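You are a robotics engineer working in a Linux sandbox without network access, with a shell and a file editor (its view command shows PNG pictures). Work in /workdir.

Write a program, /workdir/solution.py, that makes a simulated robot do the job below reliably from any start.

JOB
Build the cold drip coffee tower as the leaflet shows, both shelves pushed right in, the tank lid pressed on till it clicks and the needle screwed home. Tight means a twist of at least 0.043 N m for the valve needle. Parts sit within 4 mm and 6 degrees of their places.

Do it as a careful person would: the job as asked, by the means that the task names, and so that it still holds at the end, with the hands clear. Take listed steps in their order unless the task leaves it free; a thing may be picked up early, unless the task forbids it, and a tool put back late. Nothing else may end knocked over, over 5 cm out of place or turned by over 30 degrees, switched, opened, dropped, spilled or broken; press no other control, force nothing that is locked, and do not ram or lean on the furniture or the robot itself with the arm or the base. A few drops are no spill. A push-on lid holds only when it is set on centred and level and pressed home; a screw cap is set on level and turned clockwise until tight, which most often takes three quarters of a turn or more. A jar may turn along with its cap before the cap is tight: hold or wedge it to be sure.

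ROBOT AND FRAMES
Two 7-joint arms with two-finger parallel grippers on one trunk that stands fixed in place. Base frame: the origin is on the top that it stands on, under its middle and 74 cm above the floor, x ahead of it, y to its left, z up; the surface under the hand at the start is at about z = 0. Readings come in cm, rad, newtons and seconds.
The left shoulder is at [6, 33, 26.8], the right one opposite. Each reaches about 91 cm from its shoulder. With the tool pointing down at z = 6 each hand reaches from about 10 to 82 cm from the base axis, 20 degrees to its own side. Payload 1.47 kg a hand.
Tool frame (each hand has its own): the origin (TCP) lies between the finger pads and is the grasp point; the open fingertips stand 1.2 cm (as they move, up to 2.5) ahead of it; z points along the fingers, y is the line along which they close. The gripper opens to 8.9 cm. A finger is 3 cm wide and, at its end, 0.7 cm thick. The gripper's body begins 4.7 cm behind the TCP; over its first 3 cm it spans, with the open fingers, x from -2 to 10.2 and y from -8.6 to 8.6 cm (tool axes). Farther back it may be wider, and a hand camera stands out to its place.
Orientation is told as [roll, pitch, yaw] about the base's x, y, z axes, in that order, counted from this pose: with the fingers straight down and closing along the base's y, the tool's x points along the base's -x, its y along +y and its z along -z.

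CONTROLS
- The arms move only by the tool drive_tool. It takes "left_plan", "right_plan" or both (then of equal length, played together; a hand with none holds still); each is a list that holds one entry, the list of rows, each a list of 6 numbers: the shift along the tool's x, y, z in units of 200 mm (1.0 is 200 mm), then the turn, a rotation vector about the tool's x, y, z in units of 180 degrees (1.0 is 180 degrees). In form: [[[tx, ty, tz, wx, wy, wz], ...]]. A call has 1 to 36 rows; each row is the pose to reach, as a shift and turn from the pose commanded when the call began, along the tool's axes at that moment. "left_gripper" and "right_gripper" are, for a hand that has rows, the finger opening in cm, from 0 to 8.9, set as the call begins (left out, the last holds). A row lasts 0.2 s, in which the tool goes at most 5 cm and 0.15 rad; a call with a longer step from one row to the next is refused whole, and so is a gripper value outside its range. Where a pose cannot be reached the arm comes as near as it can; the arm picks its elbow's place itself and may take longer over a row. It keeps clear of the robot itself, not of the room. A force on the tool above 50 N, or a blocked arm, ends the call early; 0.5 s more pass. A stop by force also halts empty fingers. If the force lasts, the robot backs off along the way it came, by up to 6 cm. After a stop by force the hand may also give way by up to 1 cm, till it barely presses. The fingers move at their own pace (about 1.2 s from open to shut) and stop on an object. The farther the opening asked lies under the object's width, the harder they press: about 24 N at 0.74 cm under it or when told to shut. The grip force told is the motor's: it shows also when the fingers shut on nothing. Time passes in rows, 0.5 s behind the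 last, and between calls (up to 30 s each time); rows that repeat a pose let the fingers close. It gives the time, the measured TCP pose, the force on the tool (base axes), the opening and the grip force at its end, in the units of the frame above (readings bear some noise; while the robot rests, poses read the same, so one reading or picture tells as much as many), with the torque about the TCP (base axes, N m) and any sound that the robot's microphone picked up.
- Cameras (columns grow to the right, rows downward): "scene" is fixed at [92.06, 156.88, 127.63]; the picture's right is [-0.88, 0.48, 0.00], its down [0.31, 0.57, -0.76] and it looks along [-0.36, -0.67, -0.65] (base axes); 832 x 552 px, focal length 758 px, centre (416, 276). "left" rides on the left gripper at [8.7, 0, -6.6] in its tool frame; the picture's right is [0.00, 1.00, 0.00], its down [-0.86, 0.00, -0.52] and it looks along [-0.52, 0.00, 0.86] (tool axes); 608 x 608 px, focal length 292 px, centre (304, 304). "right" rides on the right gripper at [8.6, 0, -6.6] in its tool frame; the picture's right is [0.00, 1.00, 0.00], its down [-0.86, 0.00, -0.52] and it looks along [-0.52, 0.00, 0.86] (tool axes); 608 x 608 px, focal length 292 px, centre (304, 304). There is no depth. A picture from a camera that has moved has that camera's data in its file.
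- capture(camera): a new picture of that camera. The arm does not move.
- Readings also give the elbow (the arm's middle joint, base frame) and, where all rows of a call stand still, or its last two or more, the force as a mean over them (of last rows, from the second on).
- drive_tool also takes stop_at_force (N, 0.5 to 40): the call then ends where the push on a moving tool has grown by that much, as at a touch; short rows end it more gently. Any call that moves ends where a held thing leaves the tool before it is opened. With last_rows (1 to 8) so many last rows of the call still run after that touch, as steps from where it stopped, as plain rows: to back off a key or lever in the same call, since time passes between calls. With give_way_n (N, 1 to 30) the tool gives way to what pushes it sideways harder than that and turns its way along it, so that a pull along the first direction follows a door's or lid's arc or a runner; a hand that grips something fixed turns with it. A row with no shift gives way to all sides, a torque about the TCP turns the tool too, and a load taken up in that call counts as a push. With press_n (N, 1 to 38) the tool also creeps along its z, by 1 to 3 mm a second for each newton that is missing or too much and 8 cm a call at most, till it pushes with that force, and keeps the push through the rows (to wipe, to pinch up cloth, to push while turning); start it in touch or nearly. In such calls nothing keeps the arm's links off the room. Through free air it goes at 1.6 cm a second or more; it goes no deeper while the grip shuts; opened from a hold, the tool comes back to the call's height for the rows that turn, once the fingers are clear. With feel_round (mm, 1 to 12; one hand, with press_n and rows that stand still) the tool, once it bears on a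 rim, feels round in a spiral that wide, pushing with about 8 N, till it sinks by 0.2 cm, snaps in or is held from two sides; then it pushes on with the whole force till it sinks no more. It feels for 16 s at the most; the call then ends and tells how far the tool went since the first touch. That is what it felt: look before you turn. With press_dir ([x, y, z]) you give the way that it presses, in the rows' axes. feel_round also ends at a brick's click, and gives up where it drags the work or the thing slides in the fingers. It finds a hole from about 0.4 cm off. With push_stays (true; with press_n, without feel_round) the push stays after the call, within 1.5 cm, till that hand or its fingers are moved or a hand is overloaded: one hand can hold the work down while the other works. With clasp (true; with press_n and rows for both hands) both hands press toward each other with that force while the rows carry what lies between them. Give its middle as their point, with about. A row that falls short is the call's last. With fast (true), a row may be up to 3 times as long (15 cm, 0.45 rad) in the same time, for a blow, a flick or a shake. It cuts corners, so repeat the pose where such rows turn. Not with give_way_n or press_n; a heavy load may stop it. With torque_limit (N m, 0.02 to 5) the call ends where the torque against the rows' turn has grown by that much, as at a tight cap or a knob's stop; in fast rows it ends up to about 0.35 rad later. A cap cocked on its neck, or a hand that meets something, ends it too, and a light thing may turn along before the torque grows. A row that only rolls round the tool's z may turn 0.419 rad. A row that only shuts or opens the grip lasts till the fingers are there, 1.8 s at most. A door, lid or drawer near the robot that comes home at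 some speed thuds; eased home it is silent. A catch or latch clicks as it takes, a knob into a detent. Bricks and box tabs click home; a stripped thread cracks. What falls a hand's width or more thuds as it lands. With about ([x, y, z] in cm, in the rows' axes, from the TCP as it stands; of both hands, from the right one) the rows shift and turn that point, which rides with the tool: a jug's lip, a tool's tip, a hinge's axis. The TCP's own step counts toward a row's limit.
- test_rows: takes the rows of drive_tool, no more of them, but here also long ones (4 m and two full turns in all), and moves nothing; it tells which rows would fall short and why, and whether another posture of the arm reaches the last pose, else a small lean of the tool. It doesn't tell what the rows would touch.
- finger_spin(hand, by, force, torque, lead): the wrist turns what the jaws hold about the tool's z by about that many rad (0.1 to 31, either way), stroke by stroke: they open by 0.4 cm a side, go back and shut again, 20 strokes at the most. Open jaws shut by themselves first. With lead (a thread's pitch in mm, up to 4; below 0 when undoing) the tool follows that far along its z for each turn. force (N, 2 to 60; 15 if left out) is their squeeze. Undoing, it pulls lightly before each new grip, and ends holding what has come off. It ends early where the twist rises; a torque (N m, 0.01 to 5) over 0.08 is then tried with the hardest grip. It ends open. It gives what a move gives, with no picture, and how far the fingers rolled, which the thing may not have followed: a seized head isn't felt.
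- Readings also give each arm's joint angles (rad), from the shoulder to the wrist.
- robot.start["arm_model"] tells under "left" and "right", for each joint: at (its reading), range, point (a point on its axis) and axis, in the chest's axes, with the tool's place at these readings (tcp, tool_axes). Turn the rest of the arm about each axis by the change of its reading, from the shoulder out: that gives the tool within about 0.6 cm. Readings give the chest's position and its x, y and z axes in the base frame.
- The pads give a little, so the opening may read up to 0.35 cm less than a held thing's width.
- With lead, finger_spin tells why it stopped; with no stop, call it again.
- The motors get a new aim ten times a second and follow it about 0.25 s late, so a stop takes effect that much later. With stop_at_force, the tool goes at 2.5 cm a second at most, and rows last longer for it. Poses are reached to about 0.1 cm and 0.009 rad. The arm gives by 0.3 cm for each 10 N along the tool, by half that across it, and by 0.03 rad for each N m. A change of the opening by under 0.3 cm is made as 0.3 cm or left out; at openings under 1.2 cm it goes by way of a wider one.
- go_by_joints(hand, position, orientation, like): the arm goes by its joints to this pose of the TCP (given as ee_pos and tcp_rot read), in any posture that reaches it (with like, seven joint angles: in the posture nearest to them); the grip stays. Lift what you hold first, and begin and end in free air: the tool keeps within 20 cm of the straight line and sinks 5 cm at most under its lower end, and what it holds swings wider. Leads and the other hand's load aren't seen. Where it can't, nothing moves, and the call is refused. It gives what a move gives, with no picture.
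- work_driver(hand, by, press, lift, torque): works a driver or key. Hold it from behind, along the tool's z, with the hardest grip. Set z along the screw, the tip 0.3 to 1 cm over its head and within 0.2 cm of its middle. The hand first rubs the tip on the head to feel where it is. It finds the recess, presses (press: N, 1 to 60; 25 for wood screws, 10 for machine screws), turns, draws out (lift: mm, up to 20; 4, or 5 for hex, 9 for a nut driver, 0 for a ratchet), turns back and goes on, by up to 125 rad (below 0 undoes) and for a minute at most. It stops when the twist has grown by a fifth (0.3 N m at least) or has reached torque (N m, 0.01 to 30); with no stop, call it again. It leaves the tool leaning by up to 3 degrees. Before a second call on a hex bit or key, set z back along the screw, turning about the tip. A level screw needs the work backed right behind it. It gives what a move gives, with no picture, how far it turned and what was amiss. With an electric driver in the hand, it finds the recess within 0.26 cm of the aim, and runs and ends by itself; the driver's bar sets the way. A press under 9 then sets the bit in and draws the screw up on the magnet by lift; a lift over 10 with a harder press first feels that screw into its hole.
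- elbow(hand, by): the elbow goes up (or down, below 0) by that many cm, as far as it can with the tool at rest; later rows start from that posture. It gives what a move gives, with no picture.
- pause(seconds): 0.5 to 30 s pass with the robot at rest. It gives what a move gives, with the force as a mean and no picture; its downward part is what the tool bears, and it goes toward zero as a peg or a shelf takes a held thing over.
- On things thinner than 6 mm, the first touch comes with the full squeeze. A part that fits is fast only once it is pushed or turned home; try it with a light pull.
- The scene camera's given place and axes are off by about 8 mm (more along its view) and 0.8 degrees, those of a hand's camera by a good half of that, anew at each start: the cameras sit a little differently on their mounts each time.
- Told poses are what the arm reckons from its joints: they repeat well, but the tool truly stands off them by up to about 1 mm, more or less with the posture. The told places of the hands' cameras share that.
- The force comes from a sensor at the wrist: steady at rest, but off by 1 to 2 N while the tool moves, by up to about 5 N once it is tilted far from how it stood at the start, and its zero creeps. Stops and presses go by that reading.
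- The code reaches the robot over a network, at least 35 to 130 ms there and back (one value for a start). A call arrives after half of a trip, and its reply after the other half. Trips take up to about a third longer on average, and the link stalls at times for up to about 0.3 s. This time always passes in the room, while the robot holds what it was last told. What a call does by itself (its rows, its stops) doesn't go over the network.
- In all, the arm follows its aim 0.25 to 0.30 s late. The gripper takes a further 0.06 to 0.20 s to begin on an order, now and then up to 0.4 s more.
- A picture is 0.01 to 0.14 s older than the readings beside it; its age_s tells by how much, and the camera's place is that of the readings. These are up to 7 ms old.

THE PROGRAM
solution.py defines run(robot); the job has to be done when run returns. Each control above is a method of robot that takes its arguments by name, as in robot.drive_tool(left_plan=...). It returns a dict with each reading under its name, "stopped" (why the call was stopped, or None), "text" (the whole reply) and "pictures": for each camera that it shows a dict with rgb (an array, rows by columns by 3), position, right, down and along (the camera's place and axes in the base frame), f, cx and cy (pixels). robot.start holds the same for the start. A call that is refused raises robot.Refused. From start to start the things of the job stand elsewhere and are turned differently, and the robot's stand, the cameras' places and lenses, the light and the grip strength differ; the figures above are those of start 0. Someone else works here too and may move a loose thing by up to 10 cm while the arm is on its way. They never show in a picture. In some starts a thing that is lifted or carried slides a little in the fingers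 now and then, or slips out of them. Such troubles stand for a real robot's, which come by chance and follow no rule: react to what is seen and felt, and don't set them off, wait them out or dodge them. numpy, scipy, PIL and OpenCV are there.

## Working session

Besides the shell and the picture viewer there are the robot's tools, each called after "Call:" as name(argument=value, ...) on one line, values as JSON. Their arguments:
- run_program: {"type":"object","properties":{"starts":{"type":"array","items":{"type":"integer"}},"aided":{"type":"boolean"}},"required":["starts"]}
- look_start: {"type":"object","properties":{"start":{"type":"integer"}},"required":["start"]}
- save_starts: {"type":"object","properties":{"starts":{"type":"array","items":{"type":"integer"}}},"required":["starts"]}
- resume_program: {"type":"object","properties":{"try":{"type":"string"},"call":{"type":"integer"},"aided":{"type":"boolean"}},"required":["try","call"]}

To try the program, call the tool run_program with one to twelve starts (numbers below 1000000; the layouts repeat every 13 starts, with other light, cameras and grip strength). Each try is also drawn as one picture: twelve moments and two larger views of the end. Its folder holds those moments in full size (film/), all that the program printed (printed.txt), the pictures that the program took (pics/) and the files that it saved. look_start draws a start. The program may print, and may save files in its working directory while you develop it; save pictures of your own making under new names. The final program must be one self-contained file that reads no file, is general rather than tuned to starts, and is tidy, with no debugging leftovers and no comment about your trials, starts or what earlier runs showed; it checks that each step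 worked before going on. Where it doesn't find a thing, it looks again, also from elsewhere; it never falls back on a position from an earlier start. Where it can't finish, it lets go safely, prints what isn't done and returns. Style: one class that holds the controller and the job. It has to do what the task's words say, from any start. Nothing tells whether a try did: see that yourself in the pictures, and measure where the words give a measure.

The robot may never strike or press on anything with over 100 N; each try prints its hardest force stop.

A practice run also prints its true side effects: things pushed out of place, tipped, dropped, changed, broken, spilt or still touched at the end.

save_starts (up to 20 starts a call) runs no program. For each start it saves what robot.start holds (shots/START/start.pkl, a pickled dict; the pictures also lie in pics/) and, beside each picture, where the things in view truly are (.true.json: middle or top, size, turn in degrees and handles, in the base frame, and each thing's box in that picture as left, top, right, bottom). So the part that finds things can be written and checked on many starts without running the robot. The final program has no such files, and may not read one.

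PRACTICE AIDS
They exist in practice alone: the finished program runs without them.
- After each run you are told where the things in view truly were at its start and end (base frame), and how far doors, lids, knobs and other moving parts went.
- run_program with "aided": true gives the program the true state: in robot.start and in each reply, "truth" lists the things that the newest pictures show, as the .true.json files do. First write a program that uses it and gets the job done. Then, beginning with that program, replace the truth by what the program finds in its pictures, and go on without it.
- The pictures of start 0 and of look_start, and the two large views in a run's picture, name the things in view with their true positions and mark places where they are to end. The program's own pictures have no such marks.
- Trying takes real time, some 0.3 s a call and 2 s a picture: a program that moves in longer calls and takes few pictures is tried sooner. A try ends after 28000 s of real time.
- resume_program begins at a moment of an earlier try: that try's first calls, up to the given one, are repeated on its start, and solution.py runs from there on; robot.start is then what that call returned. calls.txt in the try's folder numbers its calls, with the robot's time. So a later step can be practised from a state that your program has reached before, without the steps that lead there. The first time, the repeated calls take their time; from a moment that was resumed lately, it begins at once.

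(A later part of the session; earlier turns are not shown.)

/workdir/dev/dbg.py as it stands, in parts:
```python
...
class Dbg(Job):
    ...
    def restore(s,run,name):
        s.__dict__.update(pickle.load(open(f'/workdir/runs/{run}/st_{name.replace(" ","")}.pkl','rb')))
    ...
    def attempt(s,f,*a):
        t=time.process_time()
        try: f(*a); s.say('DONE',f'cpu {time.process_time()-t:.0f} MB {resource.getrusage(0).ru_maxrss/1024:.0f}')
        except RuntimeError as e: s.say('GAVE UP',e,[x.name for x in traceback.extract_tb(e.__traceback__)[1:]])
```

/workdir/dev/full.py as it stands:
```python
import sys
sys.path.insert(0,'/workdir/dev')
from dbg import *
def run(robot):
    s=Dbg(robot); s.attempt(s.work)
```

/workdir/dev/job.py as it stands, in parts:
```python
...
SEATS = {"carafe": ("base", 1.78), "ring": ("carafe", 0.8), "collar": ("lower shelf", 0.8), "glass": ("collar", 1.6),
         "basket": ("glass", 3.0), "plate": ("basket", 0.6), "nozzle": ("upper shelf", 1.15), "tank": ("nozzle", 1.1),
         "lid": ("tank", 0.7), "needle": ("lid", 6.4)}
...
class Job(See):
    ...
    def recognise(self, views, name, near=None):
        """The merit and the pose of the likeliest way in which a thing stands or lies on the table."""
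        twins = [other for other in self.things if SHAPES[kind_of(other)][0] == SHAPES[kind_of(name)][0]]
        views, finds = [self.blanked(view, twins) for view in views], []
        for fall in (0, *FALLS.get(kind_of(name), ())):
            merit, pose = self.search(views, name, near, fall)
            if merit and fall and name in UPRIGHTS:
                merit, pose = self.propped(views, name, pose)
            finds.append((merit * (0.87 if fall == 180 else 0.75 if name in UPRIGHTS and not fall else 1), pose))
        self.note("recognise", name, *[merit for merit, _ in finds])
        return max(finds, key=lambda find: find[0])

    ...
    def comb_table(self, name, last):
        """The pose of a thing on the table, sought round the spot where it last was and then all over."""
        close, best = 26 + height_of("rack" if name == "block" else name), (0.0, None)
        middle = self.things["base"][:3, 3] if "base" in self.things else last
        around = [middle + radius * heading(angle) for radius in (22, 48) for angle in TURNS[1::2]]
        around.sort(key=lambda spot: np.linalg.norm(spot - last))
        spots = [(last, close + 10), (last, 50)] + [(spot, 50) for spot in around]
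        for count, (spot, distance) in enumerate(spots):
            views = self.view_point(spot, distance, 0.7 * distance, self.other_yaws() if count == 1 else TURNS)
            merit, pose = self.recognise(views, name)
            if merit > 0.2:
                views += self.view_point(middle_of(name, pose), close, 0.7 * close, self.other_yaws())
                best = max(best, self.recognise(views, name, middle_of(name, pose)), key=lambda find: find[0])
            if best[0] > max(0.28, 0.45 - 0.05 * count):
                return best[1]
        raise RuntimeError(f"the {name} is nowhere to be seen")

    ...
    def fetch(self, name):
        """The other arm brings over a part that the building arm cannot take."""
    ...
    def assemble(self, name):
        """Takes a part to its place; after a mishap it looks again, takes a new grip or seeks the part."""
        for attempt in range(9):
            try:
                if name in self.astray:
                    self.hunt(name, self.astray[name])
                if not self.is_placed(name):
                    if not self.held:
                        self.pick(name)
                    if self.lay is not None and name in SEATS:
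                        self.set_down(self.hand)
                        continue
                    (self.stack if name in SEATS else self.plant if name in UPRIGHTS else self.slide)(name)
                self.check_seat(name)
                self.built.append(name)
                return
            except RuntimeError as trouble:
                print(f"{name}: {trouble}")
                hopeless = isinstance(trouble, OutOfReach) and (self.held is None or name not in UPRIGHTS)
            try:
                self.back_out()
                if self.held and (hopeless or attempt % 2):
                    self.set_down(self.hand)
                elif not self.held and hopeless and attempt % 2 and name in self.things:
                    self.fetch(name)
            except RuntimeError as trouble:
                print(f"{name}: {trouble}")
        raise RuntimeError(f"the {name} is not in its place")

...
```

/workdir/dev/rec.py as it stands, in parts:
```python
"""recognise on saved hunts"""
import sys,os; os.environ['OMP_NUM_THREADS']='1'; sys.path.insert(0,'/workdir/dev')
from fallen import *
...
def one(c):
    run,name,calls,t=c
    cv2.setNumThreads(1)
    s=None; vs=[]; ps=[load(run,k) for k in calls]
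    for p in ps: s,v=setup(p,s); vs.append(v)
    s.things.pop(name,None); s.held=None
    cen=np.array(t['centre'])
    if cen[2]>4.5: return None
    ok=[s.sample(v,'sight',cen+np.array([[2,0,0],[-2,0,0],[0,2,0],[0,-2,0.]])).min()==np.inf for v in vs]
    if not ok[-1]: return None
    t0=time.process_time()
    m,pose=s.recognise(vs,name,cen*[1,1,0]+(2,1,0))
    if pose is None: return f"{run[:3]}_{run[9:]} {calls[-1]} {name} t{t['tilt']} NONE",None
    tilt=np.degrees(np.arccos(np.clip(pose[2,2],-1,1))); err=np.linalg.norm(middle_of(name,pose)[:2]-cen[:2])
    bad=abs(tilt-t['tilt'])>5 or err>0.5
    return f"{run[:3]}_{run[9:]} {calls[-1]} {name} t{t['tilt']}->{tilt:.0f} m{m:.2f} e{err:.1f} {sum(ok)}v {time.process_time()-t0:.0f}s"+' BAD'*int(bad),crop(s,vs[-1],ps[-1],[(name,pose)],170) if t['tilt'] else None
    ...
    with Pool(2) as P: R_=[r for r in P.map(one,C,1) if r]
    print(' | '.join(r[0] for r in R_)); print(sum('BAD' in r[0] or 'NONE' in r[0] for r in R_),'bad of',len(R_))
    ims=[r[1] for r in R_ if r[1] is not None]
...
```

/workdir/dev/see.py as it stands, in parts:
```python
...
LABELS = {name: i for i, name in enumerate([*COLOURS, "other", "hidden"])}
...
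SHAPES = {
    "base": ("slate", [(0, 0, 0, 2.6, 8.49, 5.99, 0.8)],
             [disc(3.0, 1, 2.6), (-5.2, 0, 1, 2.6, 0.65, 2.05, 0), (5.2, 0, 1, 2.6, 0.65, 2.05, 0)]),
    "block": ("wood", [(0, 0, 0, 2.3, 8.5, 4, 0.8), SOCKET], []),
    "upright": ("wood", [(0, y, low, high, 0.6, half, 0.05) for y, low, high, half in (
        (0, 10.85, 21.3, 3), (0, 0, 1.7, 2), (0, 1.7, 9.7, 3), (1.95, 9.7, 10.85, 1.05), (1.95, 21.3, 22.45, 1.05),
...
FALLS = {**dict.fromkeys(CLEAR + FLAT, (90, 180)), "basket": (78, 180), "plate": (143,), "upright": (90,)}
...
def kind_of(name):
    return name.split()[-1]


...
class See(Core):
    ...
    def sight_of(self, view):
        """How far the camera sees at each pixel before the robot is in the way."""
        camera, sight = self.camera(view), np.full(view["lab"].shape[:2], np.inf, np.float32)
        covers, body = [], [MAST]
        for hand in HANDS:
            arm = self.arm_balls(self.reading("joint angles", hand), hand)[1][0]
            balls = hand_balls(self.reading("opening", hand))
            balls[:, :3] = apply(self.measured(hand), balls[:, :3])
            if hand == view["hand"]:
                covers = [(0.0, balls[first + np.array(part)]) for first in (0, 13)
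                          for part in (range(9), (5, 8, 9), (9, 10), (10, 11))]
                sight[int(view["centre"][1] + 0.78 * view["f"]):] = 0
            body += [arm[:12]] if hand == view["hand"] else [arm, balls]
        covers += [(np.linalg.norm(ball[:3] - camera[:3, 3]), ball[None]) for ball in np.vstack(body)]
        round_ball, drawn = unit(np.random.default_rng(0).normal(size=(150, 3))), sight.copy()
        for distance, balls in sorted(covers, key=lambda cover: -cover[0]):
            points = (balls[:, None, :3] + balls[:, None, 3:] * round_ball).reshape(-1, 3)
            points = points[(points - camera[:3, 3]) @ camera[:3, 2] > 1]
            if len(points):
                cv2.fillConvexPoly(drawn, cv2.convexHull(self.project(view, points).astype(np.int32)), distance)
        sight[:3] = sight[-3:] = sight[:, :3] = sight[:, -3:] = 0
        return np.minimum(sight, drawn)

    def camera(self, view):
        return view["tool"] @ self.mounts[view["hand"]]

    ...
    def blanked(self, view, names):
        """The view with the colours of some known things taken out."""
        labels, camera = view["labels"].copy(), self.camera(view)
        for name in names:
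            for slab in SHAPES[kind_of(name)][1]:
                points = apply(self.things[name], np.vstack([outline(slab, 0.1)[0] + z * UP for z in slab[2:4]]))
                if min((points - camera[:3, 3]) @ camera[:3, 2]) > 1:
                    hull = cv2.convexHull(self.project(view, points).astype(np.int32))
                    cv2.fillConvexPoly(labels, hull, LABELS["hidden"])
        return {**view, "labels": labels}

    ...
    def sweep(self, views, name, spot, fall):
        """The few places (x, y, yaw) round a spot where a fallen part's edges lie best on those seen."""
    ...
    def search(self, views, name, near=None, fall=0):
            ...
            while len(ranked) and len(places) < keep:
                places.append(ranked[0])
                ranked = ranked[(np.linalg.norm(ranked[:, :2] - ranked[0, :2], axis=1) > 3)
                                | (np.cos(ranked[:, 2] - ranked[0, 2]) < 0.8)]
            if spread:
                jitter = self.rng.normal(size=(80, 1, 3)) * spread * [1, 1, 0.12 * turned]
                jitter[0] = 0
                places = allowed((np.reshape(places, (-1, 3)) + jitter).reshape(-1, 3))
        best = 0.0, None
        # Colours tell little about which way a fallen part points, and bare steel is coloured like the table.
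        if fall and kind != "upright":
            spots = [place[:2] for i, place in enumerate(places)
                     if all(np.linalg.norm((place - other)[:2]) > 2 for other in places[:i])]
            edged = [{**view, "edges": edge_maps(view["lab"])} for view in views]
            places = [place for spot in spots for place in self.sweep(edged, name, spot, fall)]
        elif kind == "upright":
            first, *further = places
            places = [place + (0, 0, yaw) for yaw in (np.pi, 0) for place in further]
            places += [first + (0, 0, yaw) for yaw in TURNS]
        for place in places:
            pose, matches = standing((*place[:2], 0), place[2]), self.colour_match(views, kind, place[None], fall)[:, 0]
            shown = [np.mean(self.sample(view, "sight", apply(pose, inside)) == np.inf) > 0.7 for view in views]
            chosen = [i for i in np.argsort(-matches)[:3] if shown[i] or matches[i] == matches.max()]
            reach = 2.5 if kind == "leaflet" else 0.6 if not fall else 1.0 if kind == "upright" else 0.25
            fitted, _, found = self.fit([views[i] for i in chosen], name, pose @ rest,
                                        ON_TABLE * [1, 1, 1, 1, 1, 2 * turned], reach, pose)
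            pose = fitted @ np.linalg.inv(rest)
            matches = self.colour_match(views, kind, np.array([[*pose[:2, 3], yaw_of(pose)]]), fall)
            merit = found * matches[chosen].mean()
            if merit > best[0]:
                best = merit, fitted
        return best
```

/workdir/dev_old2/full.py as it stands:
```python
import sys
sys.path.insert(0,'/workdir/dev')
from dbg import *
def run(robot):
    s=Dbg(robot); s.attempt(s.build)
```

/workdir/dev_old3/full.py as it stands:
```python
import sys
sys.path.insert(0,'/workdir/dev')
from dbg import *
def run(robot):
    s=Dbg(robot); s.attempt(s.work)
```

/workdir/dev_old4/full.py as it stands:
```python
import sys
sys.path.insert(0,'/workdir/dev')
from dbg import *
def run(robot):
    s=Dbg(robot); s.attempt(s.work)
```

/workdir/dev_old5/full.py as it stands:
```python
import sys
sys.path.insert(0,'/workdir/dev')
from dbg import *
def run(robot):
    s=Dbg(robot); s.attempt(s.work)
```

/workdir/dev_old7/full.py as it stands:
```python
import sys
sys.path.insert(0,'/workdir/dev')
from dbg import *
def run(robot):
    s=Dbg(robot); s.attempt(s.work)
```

View /tmp/a.png

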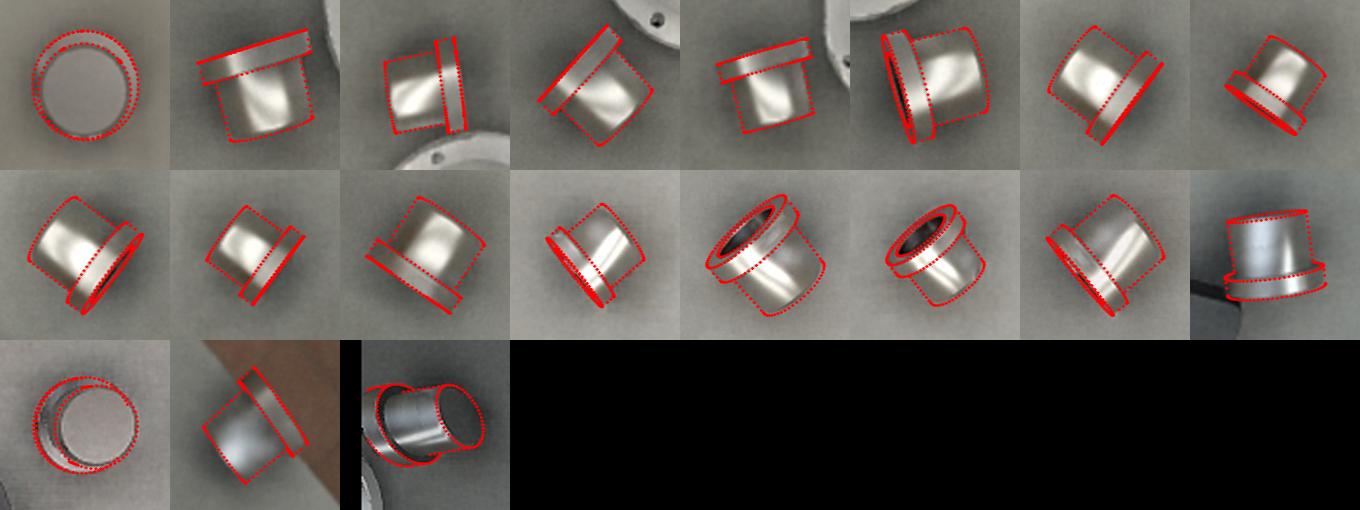

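```bash
cd /workdir; python3 - <<'E'
def edit(p,pairs):
    s=open(p).read()
    for old,new in pairs:
        assert s.count(old)==1,(s.count(old),old)
        s=s.replace(old,new)
    open(p,'w').write(s)
edit('dev/see.py',[('''                if min((points - camera[:3, 3]) @ camera[:3, 2]) > 1:
                    hull''','''                points = points[(points - camera[:3, 3]) @ camera[:3, 2] > 1]
                if len(points):
                    hull''')])
edit('dev/job.py',[('''        twins = [other for other in self.things if SHAPES[kind_of(other)][0] == SHAPES[kind_of(name)][0]]
''','''        twins = [other for other in self.things
                 if other == "leaflet" or LABELS[SHAPES[kind_of(other)][0]] == LABELS[SHAPES[kind_of(name)][0]]]
''')])
s=open('dev/rec.py').read()
s=s.replace("m,pose=s.recognise(vs,name,cen*[1,1,0]+(2,1,0))","m,pose=s.recognise(vs,name,cen*[1,1,0]+(2,1,0)) if len(sys.argv)<3 else s.recognise(vs[-1:],name)")
open('dev/rec.py','w').write(s)
E
time python3 dev/rec.py carafe,glass,tank,lid,plate,ring,collar,nozzle
```

```text
048_51 49 carafe t90->90 m0.58 e0.2 2v 5s | 048_52 43 carafe t0->0 m0.55 e0.0 2v 6s | 048_52 85 carafe t90->90 m0.76 e0.1 2v 5s | 048_53 361 lid t180->180 m0.66 e0.0 2v 6s | 048_53 380 lid t0->0 m0.90 e0.1 2v 5s | 048_54 397 lid t180->0 m0.63 e0.1 2v 6s BAD | 048_54 411 lid t180->0 m0.73 e0.1 2v 5s BAD | 048_54 452 lid t180->0 m0.69 e0.1 2v 5s BAD | 048_55 112 ring t0->0 m0.94 e0.0 2v 5s | 048_55 422 tank t0->0 m0.64 e0.1 2v 7s | 048_57 66 ring t0->0 m0.95 e0.0 2v 7s | 048_57 361 lid t180->180 m0.64 e0.1 2v 5s | 048_57 380 lid t0->0 m0.97 e0.1 2v 5s | 050_60 79 carafe t0->180 m0.13 e0.0 2v 7s BAD | 050_60 81 carafe t0->180 m0.14 e0.0 2v 7s BAD | 050_60 83 carafe t0->180 m0.15 e0.1 2v 5s BAD | 050_60 85 carafe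 t0->180 m0.22 e0.1 2v 6s BAD | 050_60 87 carafe t0->180 m0.15 e0.1 2v 4s BAD | 050_60 91 carafe t0->180 m0.14 e0.1 1v 6s BAD | 050_60 93 carafe t0->0 m0.27 e0.1 2v 4s | 050_60 95 carafe t0->0 m0.30 e0.1 2v 4s | 050_60 121 tank t0->0 m0.75 e0.1 2v 5s | 050_60 148 collar t0->0 m0.93 e0.1 2v 4s | 050_61 53 glass t90->0 m0.35 e0.8 2v 5s BAD | 050_61 55 glass t90->0 m0.40 e1.0 2v 5s BAD | 050_61 57 glass t90->90 m0.47 e0.2 2v 3s | 050_61 75 glass t90->90 m0.45 e0.1 2v 3s | 050_61 122 carafe t0->0 m0.84 e0.1 2v 7s | 050_61 300 ring t0->0 m0.83 e0.1 2v 7s | 050_62 49 glass t90->0 m0.41 e0.9 2v 4s BAD | 050_62 67 glass t90->90 m0.61 e0.0 2v 5s | 050_62 85 glass t90->90 m0.53 e0.0 2v 3s | 050_62 133 tank t90->90 m0.87 e0.1 2v 5s | 050_62 180 carafe t0->0 m0.66 e0.0 2v 4s | 050_63 129 tank t0->0 m0.68 e0.2 2v 5s | 050_63 162 carafe t0->0 m0.64 e0.1 2v 5s | 050_63 195 glass t90->90 m0.29 e0.9 2v 5s BAD | 050_63 242 nozzle t0->0 m0.83 e0.1 2v 3s | 050_64 146 tank t0->0 m0.89 e0.1 2v 3s | 050_64 193 ring t0->0 m0.89 e0.1 2v 4s | 050_67 59 carafe t90->90 m0.28 e2.5 2v 3s BAD | 050_67 61 carafe t90->90 m0.31 e2.5 2v 4s BAD | 050_67 63 carafe t90->90 m0.29 e2.5 2v 3s BAD | 050_67 65 carafe t90->90 m0.23 e1.7 2v 4s BAD | 050_67 67 carafe t90->90 m0.44 e0.2 2v 3s | 050_67 346 tank t0->0 m0.76 e0.1 2v 3s | 050_67 399 collar t0->0 m0.96 e0.2 2v 5s | 051_71 428 tank t0->0 m0.72 e0.3 2v 4s | 051_76 243 plate t0->0 m0.88 e0.0 2v 3s | 051_77 66 ring t0->0 m0.99 e0.0 2v 7s | 053_68 59 plate t0->0 m0.92 e0.1 2v 2s | 053_70 85 ring t0->0 m0.91 e0.1 2v 5s | 053_81 113 carafe t0->0 m0.63 e0.0 2v 4s | 053_82 88 ring t0->0 m0.94 e0.0 2v 5s | 053_83 88 ring t0->0 m0.94 e0.0 2v 4s | 053_85 92 ring t0->0 m0.97 e0.0 2v 5s | 053_87 436 tank t90->90 m0.74 e0.0 2v 4s | 053_87 459 tank t90->90 m0.77 e0.1 2v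 5s | 053_88 213 collar t0->0 m0.64 e0.0 2v 5s | 055_70 97 ring t0->0 m0.85 e0.0 2v 3s | 055_70 396 nozzle t0->0 m0.99 e0.1 2v 4s | 055_70 465 lid t0->0 m0.91 e0.1 2v 3s | 055_84 338 glass t90->90 m0.59 e0.1 2v 4s | 055_84 360 glass t90->90 m0.56 e0.1 2v 4s | 055_89 90 ring t0->0 m0.97 e0.1 2v 3s | 055_90 93 ring t0->0 m0.92 e0.0 2v 6s | 055_91 67 carafe t90->90 m0.39 e0.3 2v 4s | 055_91 72 carafe t90->0 m0.37 e0.6 2v 6s BAD | 055_91 78 carafe t90->0 m0.37 e0.6 2v 4s BAD | 055_91 80 carafe t90->90 m0.46 e0.2 2v 4s | 055_91 86 carafe t90->90 m0.37 e0.1 2v 6s | 055_93 77 carafe t0->0 m0.10 e0.1 2v 6s | 055_93 79 carafe t0->0 m0.17 e0.0 2v 4s | 055_93 82 carafe t0->0 m0.22 e0.0 2v 4s | 055_93 85 carafe t0->0 m0.31 e0.2 2v 4s | 055_93 89 carafe t0->0 m0.38 e0.0 2v 4s | 055_93 377 plate t0->0 m0.87 e0.1 2v 4s | 055_93 504 lid t180->0 m0.39 e0.1 2v 4s BAD | 055_93 507 lid t180->0 m0.43 e0.0 2v 3s BAD | 055_93 510 lid t180->0 m0.42 e0.0 2v 3s BAD | 055_93 542 lid t0->0 m0.95 e0.1 2v 4s | 056_96 91 ring t0->0 m0.95 e0.0 2v 4s | 057_92 130 ring t0->0 m0.94 e0.1 2v 6s | 059_105 115 ring t0->0 m0.95 e0.1 2v 8s | 059_106 356 nozzle t0->0 m0.86 e0.0 2v 4s | 059_111 356 tank t0->0 m0.82 e0.1 2v 4s | 062_116 278 plate t0->0 m0.87 e0.0 2v 2s | 062_116 291 plate t0->0 m0.89 e0.0 2v 2s | 062_116 305 plate t0->0 m0.90 e0.0 2v 2s | 062_116 319 plate t0->0 m0.90 e0.0 2v 2s | 062_123 523 lid t0->0 m0.80 e0.1 2v 3s | 062_128 384 tank t0->0 m0.53 e0.0 2v 4s | 064_136 301 glass t0->0 m0.56 e0.0 2v 4s | 064_140 92 carafe t0->0 m0.46 e0.0 2v 4s | 064_141 79 carafe t0->0 m0.51 e0.1 2v 5s | 064_149 365 collar t180->180 m0.60 e0.1 2v 4s | 064_149 400 collar t0->0 m0.72 e0.1 2v 5s | 045_40 71 glass t90->90 m0.29 e1.8 2v 3s BAD | 045_40 107 carafe t180->180 m0.40 e0.2 1v 4s | 045_40 124 plate t143->143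 m0.70 e0.2 2v 3s | 045_40 142 nozzle t0->0 m0.75 e0.2 2v 5s | 045_40 195 ring t0->0 m0.90 e0.1 2v 6s | 045_41 53 tank t0->0 m0.72 e0.1 2v 4s | 045_41 70 glass t90->90 m0.55 e0.1 2v 4s | 045_41 115 carafe t90->90 m0.65 e0.1 2v 4s | 045_41 132 plate t0->0 m0.90 e0.0 2v 4s | 045_43 52 tank t90->90 m0.69 e0.1 2v 4s | 045_43 69 glass t90->0 m0.33 e0.3 2v 4s BAD | 045_43 120 plate t0->0 m0.81 e0.1 2v 2s | 045_43 137 nozzle t0->0 m0.94 e0.1 2v 3s | 045_43 154 collar t0->90 m0.34 e0.3 2v 4s BAD | 045_43 171 lid t0->0 m0.96 e0.1 2v 5s | 045_43 188 ring t0->0 m0.95 e0.1 2v 6s | 045_44 42 tank t90->90 m0.71 e1.1 2v 4s BAD | 045_44 60 glass t0->0 m0.59 e0.1 2v 3s | 045_44 99 carafe t90->90 m0.64 e0.0 2v 3s | 045_44 116 plate t0->0 m0.74 e0.2 2v 2s | 045_44 133 nozzle t0->0 m0.95 e0.2 2v 3s | 045_44 190 ring t0->0 m0.98 e0.1 2v 6s | 045_46 55 tank t90->90 m0.67 e0.2 2v 4s | 045_46 72 glass t90->180 m0.24 e1.1 2v 4s BAD | 045_46 106 carafe t0->0 m0.49 e0.2 2v 4s | 045_46 123 plate t0->0 m0.88 e0.0 2v 2s | 045_46 141 nozzle t0->0 m0.58 e0.1 2v 3s | 045_46 175 lid t0->0 m0.91 e0.2 2v 3s | 045_46 192 ring t0->0 m0.85 e0.2 2v 4s | 045_47 52 tank t0->0 m0.73 e0.1 2v 3s | 045_47 69 glass t90->0 m0.23 e0.3 2v 3s BAD | 045_47 106 carafe t90->90 m0.57 e0.0 2v 3s | 045_47 124 plate t0->0 m0.88 e0.1 2v 2s | 045_48 47 tank t90->90 m0.75 e0.1 2v 3s | 045_48 64 glass t0->0 m0.87 e0.1 2v 3s | 045_48 104 carafe t0->0 m0.60 e0.3 2v 3s | 045_48 121 plate t143->143 m0.80 e0.3 2v 2s | 045_48 138 nozzle t0->0 m0.88 e0.2 2v 3s | 045_48 156 collar t0->0 m0.95 e0.3 2v 3s | 045_48 176 lid t0->0 m0.72 e0.4 2v 3s | 045_48 199 ring t0->0 m0.90 e0.1 2v 6s | 045_50 45 tank t90->90 m0.74 e0.1 2v 4s | 045_50 63 glass t90->90 m0.49 e0.1 2v 3s
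28 bad of 140
real	5m58.443s
user	11m11.848s
sys	0m27.384s
```

```bash
cd /workdir; cp /tmp/a.png /tmp/new.png; rm -rf /tmp/old; mkdir /tmp/old; cp dev/*.py /tmp/old/; cp dev_old7/see.py dev_old7/job.py /tmp/old/; sed -i "s#sys.path.insert(0,'/workdir/dev')#sys.path.insert(0,'/tmp/old')#" /tmp/old/*.py; sed -i "s/print(' | '.join(r\[0\] for r in R_))/print(' | '.join(r[0] for r in R_ if 'BAD' in r[0] or 'NONE' in r[0]))/" /tmp/old/rec.py dev/rec.py; time python3 /tmp/old/rec.py carafe,glass,tank,lid,collar
```

```text
048_54 397 lid t180->0 m0.63 e0.1 2v 3s BAD | 048_54 411 lid t180->0 m0.72 e0.1 2v 2s BAD | 048_54 452 lid t180->0 m0.70 e0.1 2v 2s BAD | 050_60 79 carafe t0->180 m0.13 e0.0 2v 1s BAD | 050_60 81 carafe t0->180 m0.14 e0.0 2v 1s BAD | 050_60 83 carafe t0->180 m0.15 e0.1 2v 1s BAD | 050_60 85 carafe t0->180 m0.21 e0.1 2v 1s BAD | 050_60 87 carafe t0->180 m0.14 e0.1 2v 1s BAD | 050_60 91 carafe t0->180 m0.14 e0.1 1v 1s BAD | 050_67 59 carafe t90->90 m0.33 e0.6 2v 1s BAD | 050_67 61 carafe t90->90 m0.35 e0.6 2v 1s BAD | 050_67 63 carafe t90->90 m0.33 e0.5 2v 2s BAD | 050_67 65 carafe t90->90 m0.39 e0.5 2v 1s BAD | 055_91 72 carafe t90->0 m0.37 e0.6 2v 2s BAD | 055_91 78 carafe t90->180 m0.37 e0.2 2v 2s BAD | 055_93 504 lid t180->0 m0.40 e0.0 2v 1s BAD | 055_93 507 lid t180->0 m0.43 e0.0 2v 1s BAD | 055_93 510 lid t180->0 m0.43 e0.0 2v 1s BAD | 045_43 154 collar t0->90 m0.12 e2.9 2v 2s BAD | 045_44 42 tank t90->90 m0.71 e1.1 2v 2s BAD
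20 bad of 98
real	2m18.634s
user	4m18.250s
sys	0m12.346s
```

View /tmp/new.png

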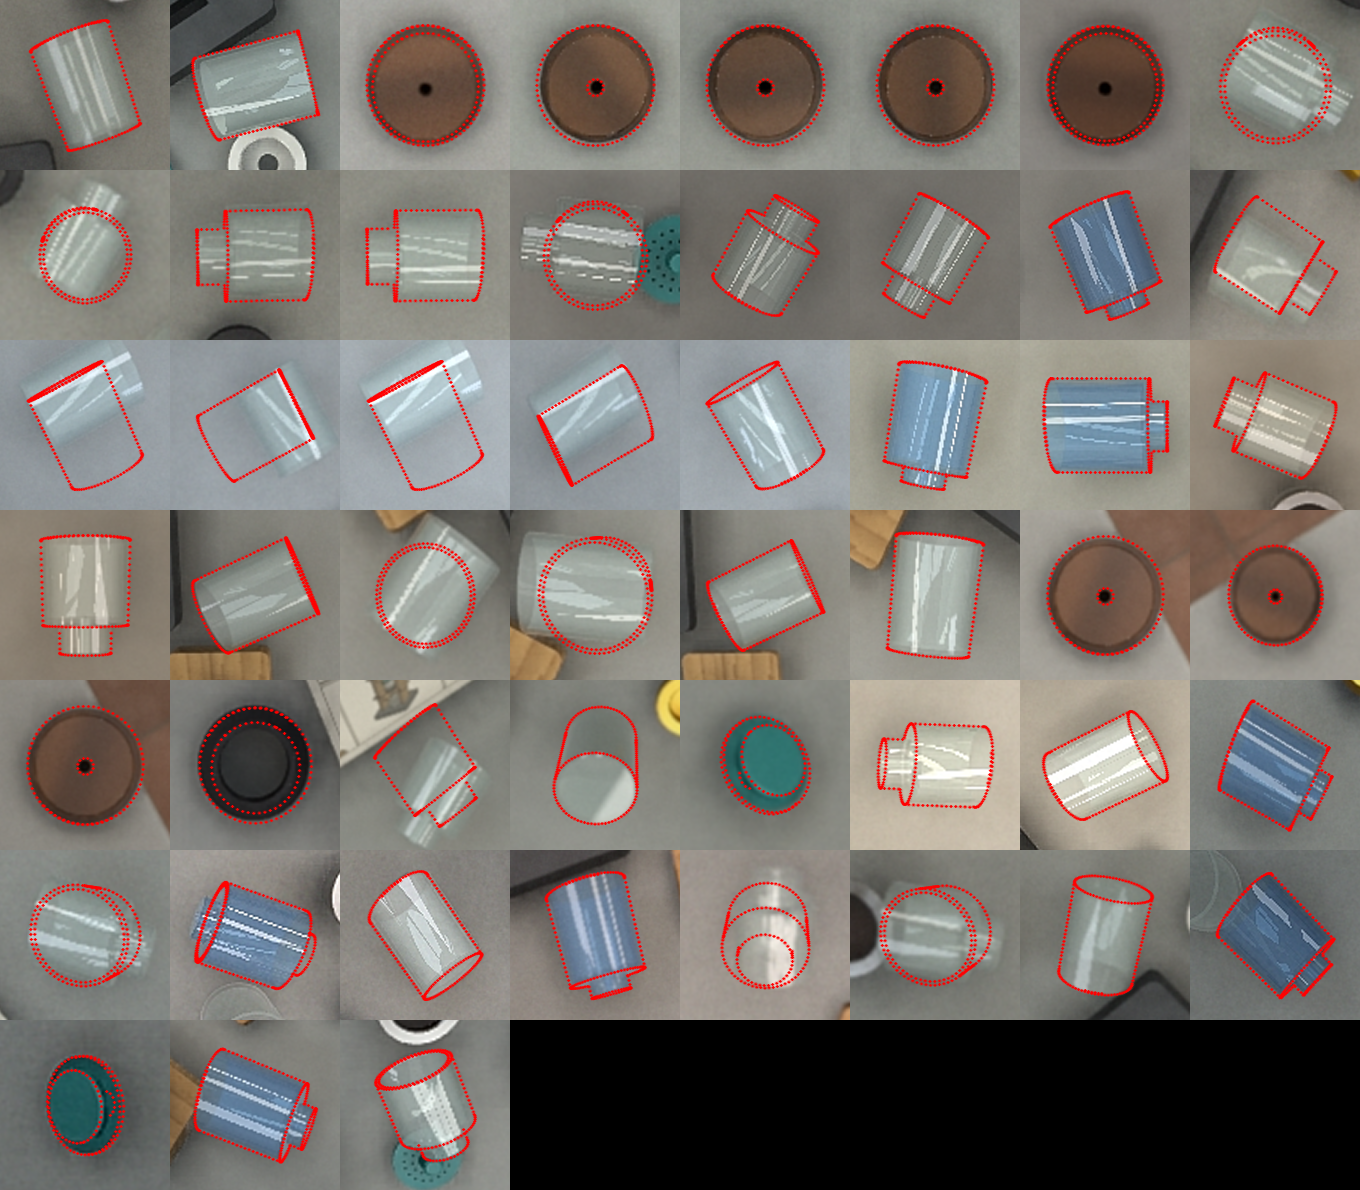

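```bash
cd /workdir; python3 - <<'E'
def edit(p,pairs):
    s=open(p).read()
    for old,new in pairs:
        assert s.count(old)==1,(s.count(old),old)
        s=s.replace(old,new)
    open(p,'w').write(s)
edit('dev/see.py',[('''        best = 0.0, None
        # Colours tell little about which way a fallen part points, and bare steel is coloured like the table.
        if fall and kind != "upright":
''','''        best, reach = (0.0, None), 2.5 if kind == "leaflet" else 1.0 if fall else 0.6
        if fall and kind == "basket":
            # Bare steel mirrors the table, so that only its faint outline tells just where it lies.
'''),
('''            places = [place for spot in spots for place in self.sweep(edged, name, spot, fall)]
        elif kind == "upright":
''','''            places, reach = [place for spot in spots for place in self.sweep(edged, name, spot, fall)], 0.25
        elif turned and kind in FALLS:
            # Colours tell little about which way a fallen part points.
'''),
('''            reach = 2.5 if kind == "leaflet" else 0.6 if not fall else 1.0 if kind == "upright" else 0.25
''',''),
])
E
diff dev_old7/see.py dev/see.py; time python3 dev/rec.py basket whole
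```

```text
209a210,217
> def edge_maps(image):
>     """For eight directions, how clearly an edge lies across them at or next to each pixel, however faint it is."""
>     detail = image - cv2.GaussianBlur(image, (0, 0), 3)
>     slopes = np.stack([cv2.Sobel(detail, -1, 1, 0), cv2.Sobel(detail, -1, 0, 1)], axis=-1) / 8
>     across = np.dstack([((slopes @ heading(k * np.pi / 8)[:2]) ** 2).sum(axis=2) for k in range(8)])
>     return cv2.dilate((across / ((slopes ** 2).sum(axis=(2, 3))[..., None] + 0.3)) ** 3, np.ones((3, 3)))
> 
> 
305c313,314
<                 if min((points - camera[:3, 3]) @ camera[:3, 2]) > 1:
---
>                 points = points[(points - camera[:3, 3]) @ camera[:3, 2] > 1]
>                 if len(points):
385a395,409
>     def sweep(self, views, name, spot, fall):
>         """The few places (x, y, yaw) round a spot where a fallen part's edges lie best on those seen."""
>         shifts, finds = np.mgrid[-3:3.1:0.2, -3:3.1:0.2, 0:1].reshape(3, -1).T, []
>         for yaw in np.radians(np.arange(0, 360, 10)) if fall % 180 else [0]:
>             pose, scores = standing((*spot, 0), yaw) @ resting(kind_of(name), fall), np.zeros(len(shifts))
>             for view in views:
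>                 edges = self.visible_edges(view, name, pose)
>                 points, onward = apply(pose, edges[:, :3]), apply(pose, edges[:, :3] + 0.01 * edges[:, 3:])
>                 runs = np.angle((self.project(view, onward) - self.project(view, points)) @ [1, 1j])
>                 clear = self.sample(view, "edges", points + shifts[:, None])
>                 scores += clear[:, range(len(runs)), np.rint(8 * runs / np.pi + 4).astype(int) % 8].sum(axis=1) \
>                     / max(len(runs), 45)
>             finds.append((scores.max(), np.r_[spot + shifts[scores.argmax(), :2], yaw]))
>         return [place for _, place in sorted(finds, key=lambda find: -find[0])[:4]]
> 
424,425c448,455
<         best = 0.0, None
<         if turned and kind in FALLS:
---
>         best, reach = (0.0, None), 2.5 if kind == "leaflet" else 1.0 if fall else 0.6
>         if fall and kind == "basket":
>             # Bare steel mirrors the table, so that only its faint outline tells just where it lies.
>             spots = [place[:2] for i, place in enumerate(places)
>                      if all(np.linalg.norm((place - other)[:2]) > 2 for other in places[:i])]
>             edged = [{**view, "edges": edge_maps(view["lab"])} for view in views]
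>             places, reach = [place for spot in spots for place in self.sweep(edged, name, spot, fall)], 0.25
>         elif turned and kind in FALLS:
434d463
<             reach = 2.5 if kind == "leaflet" else 1.0 if fall else 0.6
050_60 51 basket t180->78 m0.33 e14.4 2v 5s BAD | 050_61 163 basket t78->78 m0.43 e1.5 2v 4s BAD | 045_44 81 basket t180->78 m0.50 e22.2 2v 4s BAD | 045_47 89 basket t78->78 m0.38 e15.8 2v 4s BAD
4 bad of 32
real	1m22.523s
user	2m30.734s
sys	0m4.583s
```

View /tmp/a.png

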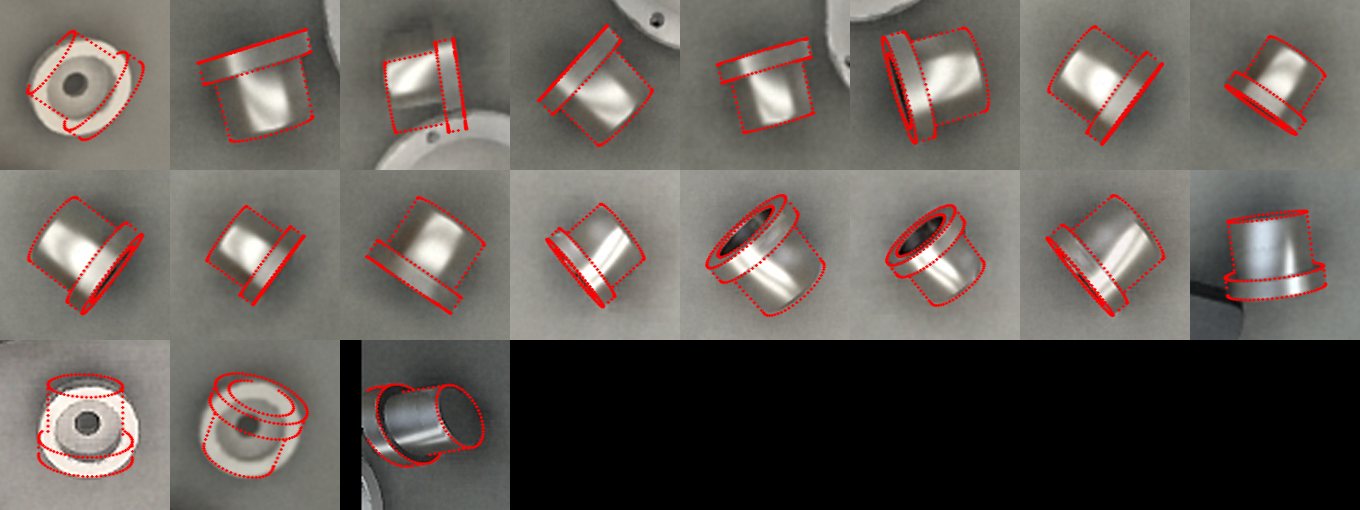

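```bash
cd /workdir; python3 - <<'E'
def edit(p,pairs):
    s=open(p).read()
    for old,new in pairs:
        assert s.count(old)==1,(s.count(old),old)
        s=s.replace(old,new)
    open(p,'w').write(s)
edit('dev/job.py',[('''        twins = [other for other in self.things
                 if other == "leaflet" or LABELS[SHAPES[kind_of(other)][0]] == LABELS[SHAPES[kind_of(name)][0]]]
        views, finds = [self.blanked(view, twins) for view in views], []
''','''        # A flat or long thing may lie across others, so only those that look like it are taken out for it.
        known = [other for other in self.things
                 if name in SEATS or other == "leaflet" or SHAPES[kind_of(other)][0] == SHAPES[kind_of(name)][0]]
        views, finds = [self.blanked(view, known) for view in views], []
''')])
E
time python3 dev/rec.py basket whole; time python3 dev/rec.py carafe,glass,tank,lid,collar,basket
```

```text
050_60 51 basket t180->180 m0.16 e50.3 2v 3s BAD | 050_61 163 basket t78->78 m0.43 e1.5 2v 6s BAD | 045_44 81 basket t180->78 m0.28 e31.9 2v 5s BAD
3 bad of 32
048_54 397 lid t180->0 m0.63 e0.1 2v 3s BAD | 048_54 411 lid t180->0 m0.73 e0.1 2v 4s BAD | 048_54 452 lid t180->0 m0.69 e0.1 2v 3s BAD | 050_60 79 carafe t0->180 m0.13 e0.0 2v 2s BAD | 050_60 81 carafe t0->180 m0.14 e0.0 2v 2s BAD | 050_60 83 carafe t0->180 m0.15 e0.1 2v 2s BAD | 050_60 85 carafe t0->180 m0.21 e0.1 2v 2s BAD | 050_60 87 carafe t0->180 m0.14 e0.1 2v 2s BAD | 050_60 91 carafe t0->180 m0.14 e0.1 1v 2s BAD | 050_67 61 carafe t90->90 m0.36 e0.6 2v 2s BAD | 050_67 65 carafe t90->90 m0.39 e0.5 2v 2s BAD | 055_91 72 carafe t90->180 m0.38 e0.6 2v 3s BAD | 055_91 78 carafe t90->180 m0.38 e0.2 2v 3s BAD | 055_93 504 lid t180->0 m0.39 e0.1 2v 1s BAD | 055_93 507 lid t180->0 m0.43 e0.0 2v 1s BAD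 | 055_93 510 lid t180->0 m0.42 e0.0 2v 1s BAD | 045_43 154 collar t0->90 m0.17 e1.5 2v 2s BAD
17 bad of 130
real	1m24.867s
user	2m39.672s
sys	0m5.389s

real	4m59.079s
user	9m16.947s
sys	0m21.872s
```

```bash
cd /workdir; python3 - <<'E'
def edit(p,pairs):
    s=open(p).read()
    for old,new in pairs:
        assert s.count(old)==1,(s.count(old),old)
        s=s.replace(old,new)
    open(p,'w').write(s)
edit('dev/job.py',[('''            merit, pose = self.recognise(views, name)
''','''            merit, pose = self.recognise(views, name, None if count else last)
'''),
('''                elif not self.held and hopeless and attempt % 2 and name in self.things:
                    self.fetch(name)
''','''                elif not self.held and hopeless and attempt and name in self.things:
                    if attempt % 2:
                        self.fetch(name)
                    else:
                        self.astray[name] = self.things[name]
''')])
E
cat > solution.py <<'E'
import sys
sys.path.insert(0,'/workdir/dev')
from dbg import *
def run(robot):
    s=Dbg(robot); s.loud=True
    aims=dict(s.aims); s.restore('066_start154','basket'); s.aims=aims; s.ncall=376
    s.astray['basket']=s.things.pop('basket')
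    s.attempt(s.assemble,'basket')
E
```

```text
(no output)
```

Call:
resume_program(try="runs/065_start154", call=376, aided=true)

```text
start 154: the program ran to its end; ended at 708 s after 57 calls; force stops 0; side effects: none; picture: runs/069_start154/film.png
truly, at the start (base frame, cm): slate base middle [42.7, 25.9, 1.3], turned 28.0 degrees; slotted upright middle [21.1, 6.5, 12.8], turned 53.0 degrees; slotted shelf middle [46.0, 5.6, 0.5], turned 55.0 degrees; slotted upright middle [24.5, 10.9, 12.8], turned 53.0 degrees; slotted shelf middle [32.1, -6.4, 0.5], turned -58.0 degrees; coffee carafe middle [43.5, 54.7, 3.6], turned -103.0 degrees; funnel ring middle [55.9, 17.2, 0.9], turned 85.0 degrees; rubber collar middle [64.1, 29.1, 0.9], turned -46.0 degrees; brew glass middle [34.0, 40.6, 3.1], turned -136.0 degrees; coffee basket middle [47.4, 45.0, 2.0], turned 146.0 degrees; shower plate middle [55.4, 36.5, 1.2], turned 31.0 degrees; drip nozzle middle [58.5, 47.4, 1.2], turned -81.0 degrees; water tank middle [69.7, 57.6, 3.6], turned -50.0 degrees; tank lid middle [75.6, 52.5, 0.8], turned 133.0 degrees; valve needle middle [28.0, 35.4, 0.8], turned 77.0 degrees; parts block middle [24.5, 10.9, 2.3], turned 53.0 degrees
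truly, at the end (base frame, cm): slate base middle [42.7, 25.9, 1.3], turned 28.0 degrees; slotted upright middle [38.2, 23.5, 13.2], turned 28.0 degrees; slotted shelf middle [43.6, 24.6, 11.1], turned 28.0 degrees; slotted upright middle [47.3, 28.4, 13.2], turned 28.0 degrees; slotted shelf middle [32.1, -6.4, 0.5], turned -58.0 degrees; coffee carafe middle [42.7, 25.9, 4.4], turned -135.0 degrees; rubber collar middle [42.8, 26.0, 11.7], turned -133.0 degrees; coffee basket middle [42.9, 26.0, 16.1], turned -45.0 degrees; shower plate middle [55.4, 36.5, 1.2], turned 31.0 degrees; drip nozzle middle [58.5, 47.4, 1.2], turned -81.0 degrees; water tank middle [69.7, 57.6, 3.6], turned -50.0 degrees; tank lid middle [75.6, 52.5, 0.8], turned 133.0 degrees; valve needle middle [28.0, 35.4, 0.8], turned 77.0 degrees; parts block middle [24.4, 10.9, 2.3], turned 52.0 degrees
#376 SAVED basket 604.40
#379 recognise basket 0.03 0.47 0.30
#382 recognise basket 0.00 0.46 0.24
#382 hunted basket [46.73 52.27 2.08 y-170.7 t78.0]
#382    TRUE basket [44.9, 51.8] z[-1.7, 6.5] y112.0 t78
#391 refit basket 0.58 [-0.04 -0.02  0.  ] [46.70 52.24 2.08 y-169.5 t78.0]
#394 grip basket 5.38 27.4 [-0.02  0.03  0.04]
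#412 refit basket 0.70 [-0.11  0.08  0.  ] [46.12 61.16 0.00 y120.2 t0.0]
#415 refit basket 0.53 [ 0.07 -0.05  0.  ] [46.20 61.11 0.00 y120.2 t0.0]
#416 grip basket 5.3 27.6 [-0.1   0.06  0.02]
#422    TRUE basket [48.2, 29.0] z[28.4, 32.4] y-44.0 t0
#422 hold basket 0.52 [ 0.   -0.01  0.  ] [ 0.08 -0.01 -0.  ]
#422 hold basket 0.63 [-0.16 -0.01  0.13] [ 0.12 -1.72 -0.  ]
#422 hold basket 0.60 [-0.23 -0.01  0.19] [ 0.09 -2.16 -0.  ]
#422 hold basket 0.38 [-0.21  0.    1.06] [-0.02 -3.04 -0.  ]
#422    belief [48.07 28.98 28.43 y-1.4 t0.2]
#422 refit glass 0.91 [-0.   -0.13  0.  ] [42.82 26.02 10.95 y-31.4 t0.0]
#429 lowered (0, 0) 0.02 [-0.1 -0.7  0.1]
#433 refit basket 0.84 [ 0.08  0.08 -0.15] [42.90 26.10 13.90 y-1.4 t0.0]
#433    TRUE basket [42.9, 26.0] z[14.1, 18.1] y-45.0 t0
#433 DONE cpu 18 MB 254
```

```bash
cd /workdir; cp dev/full.py solution.py
```

```text
(no output)
```

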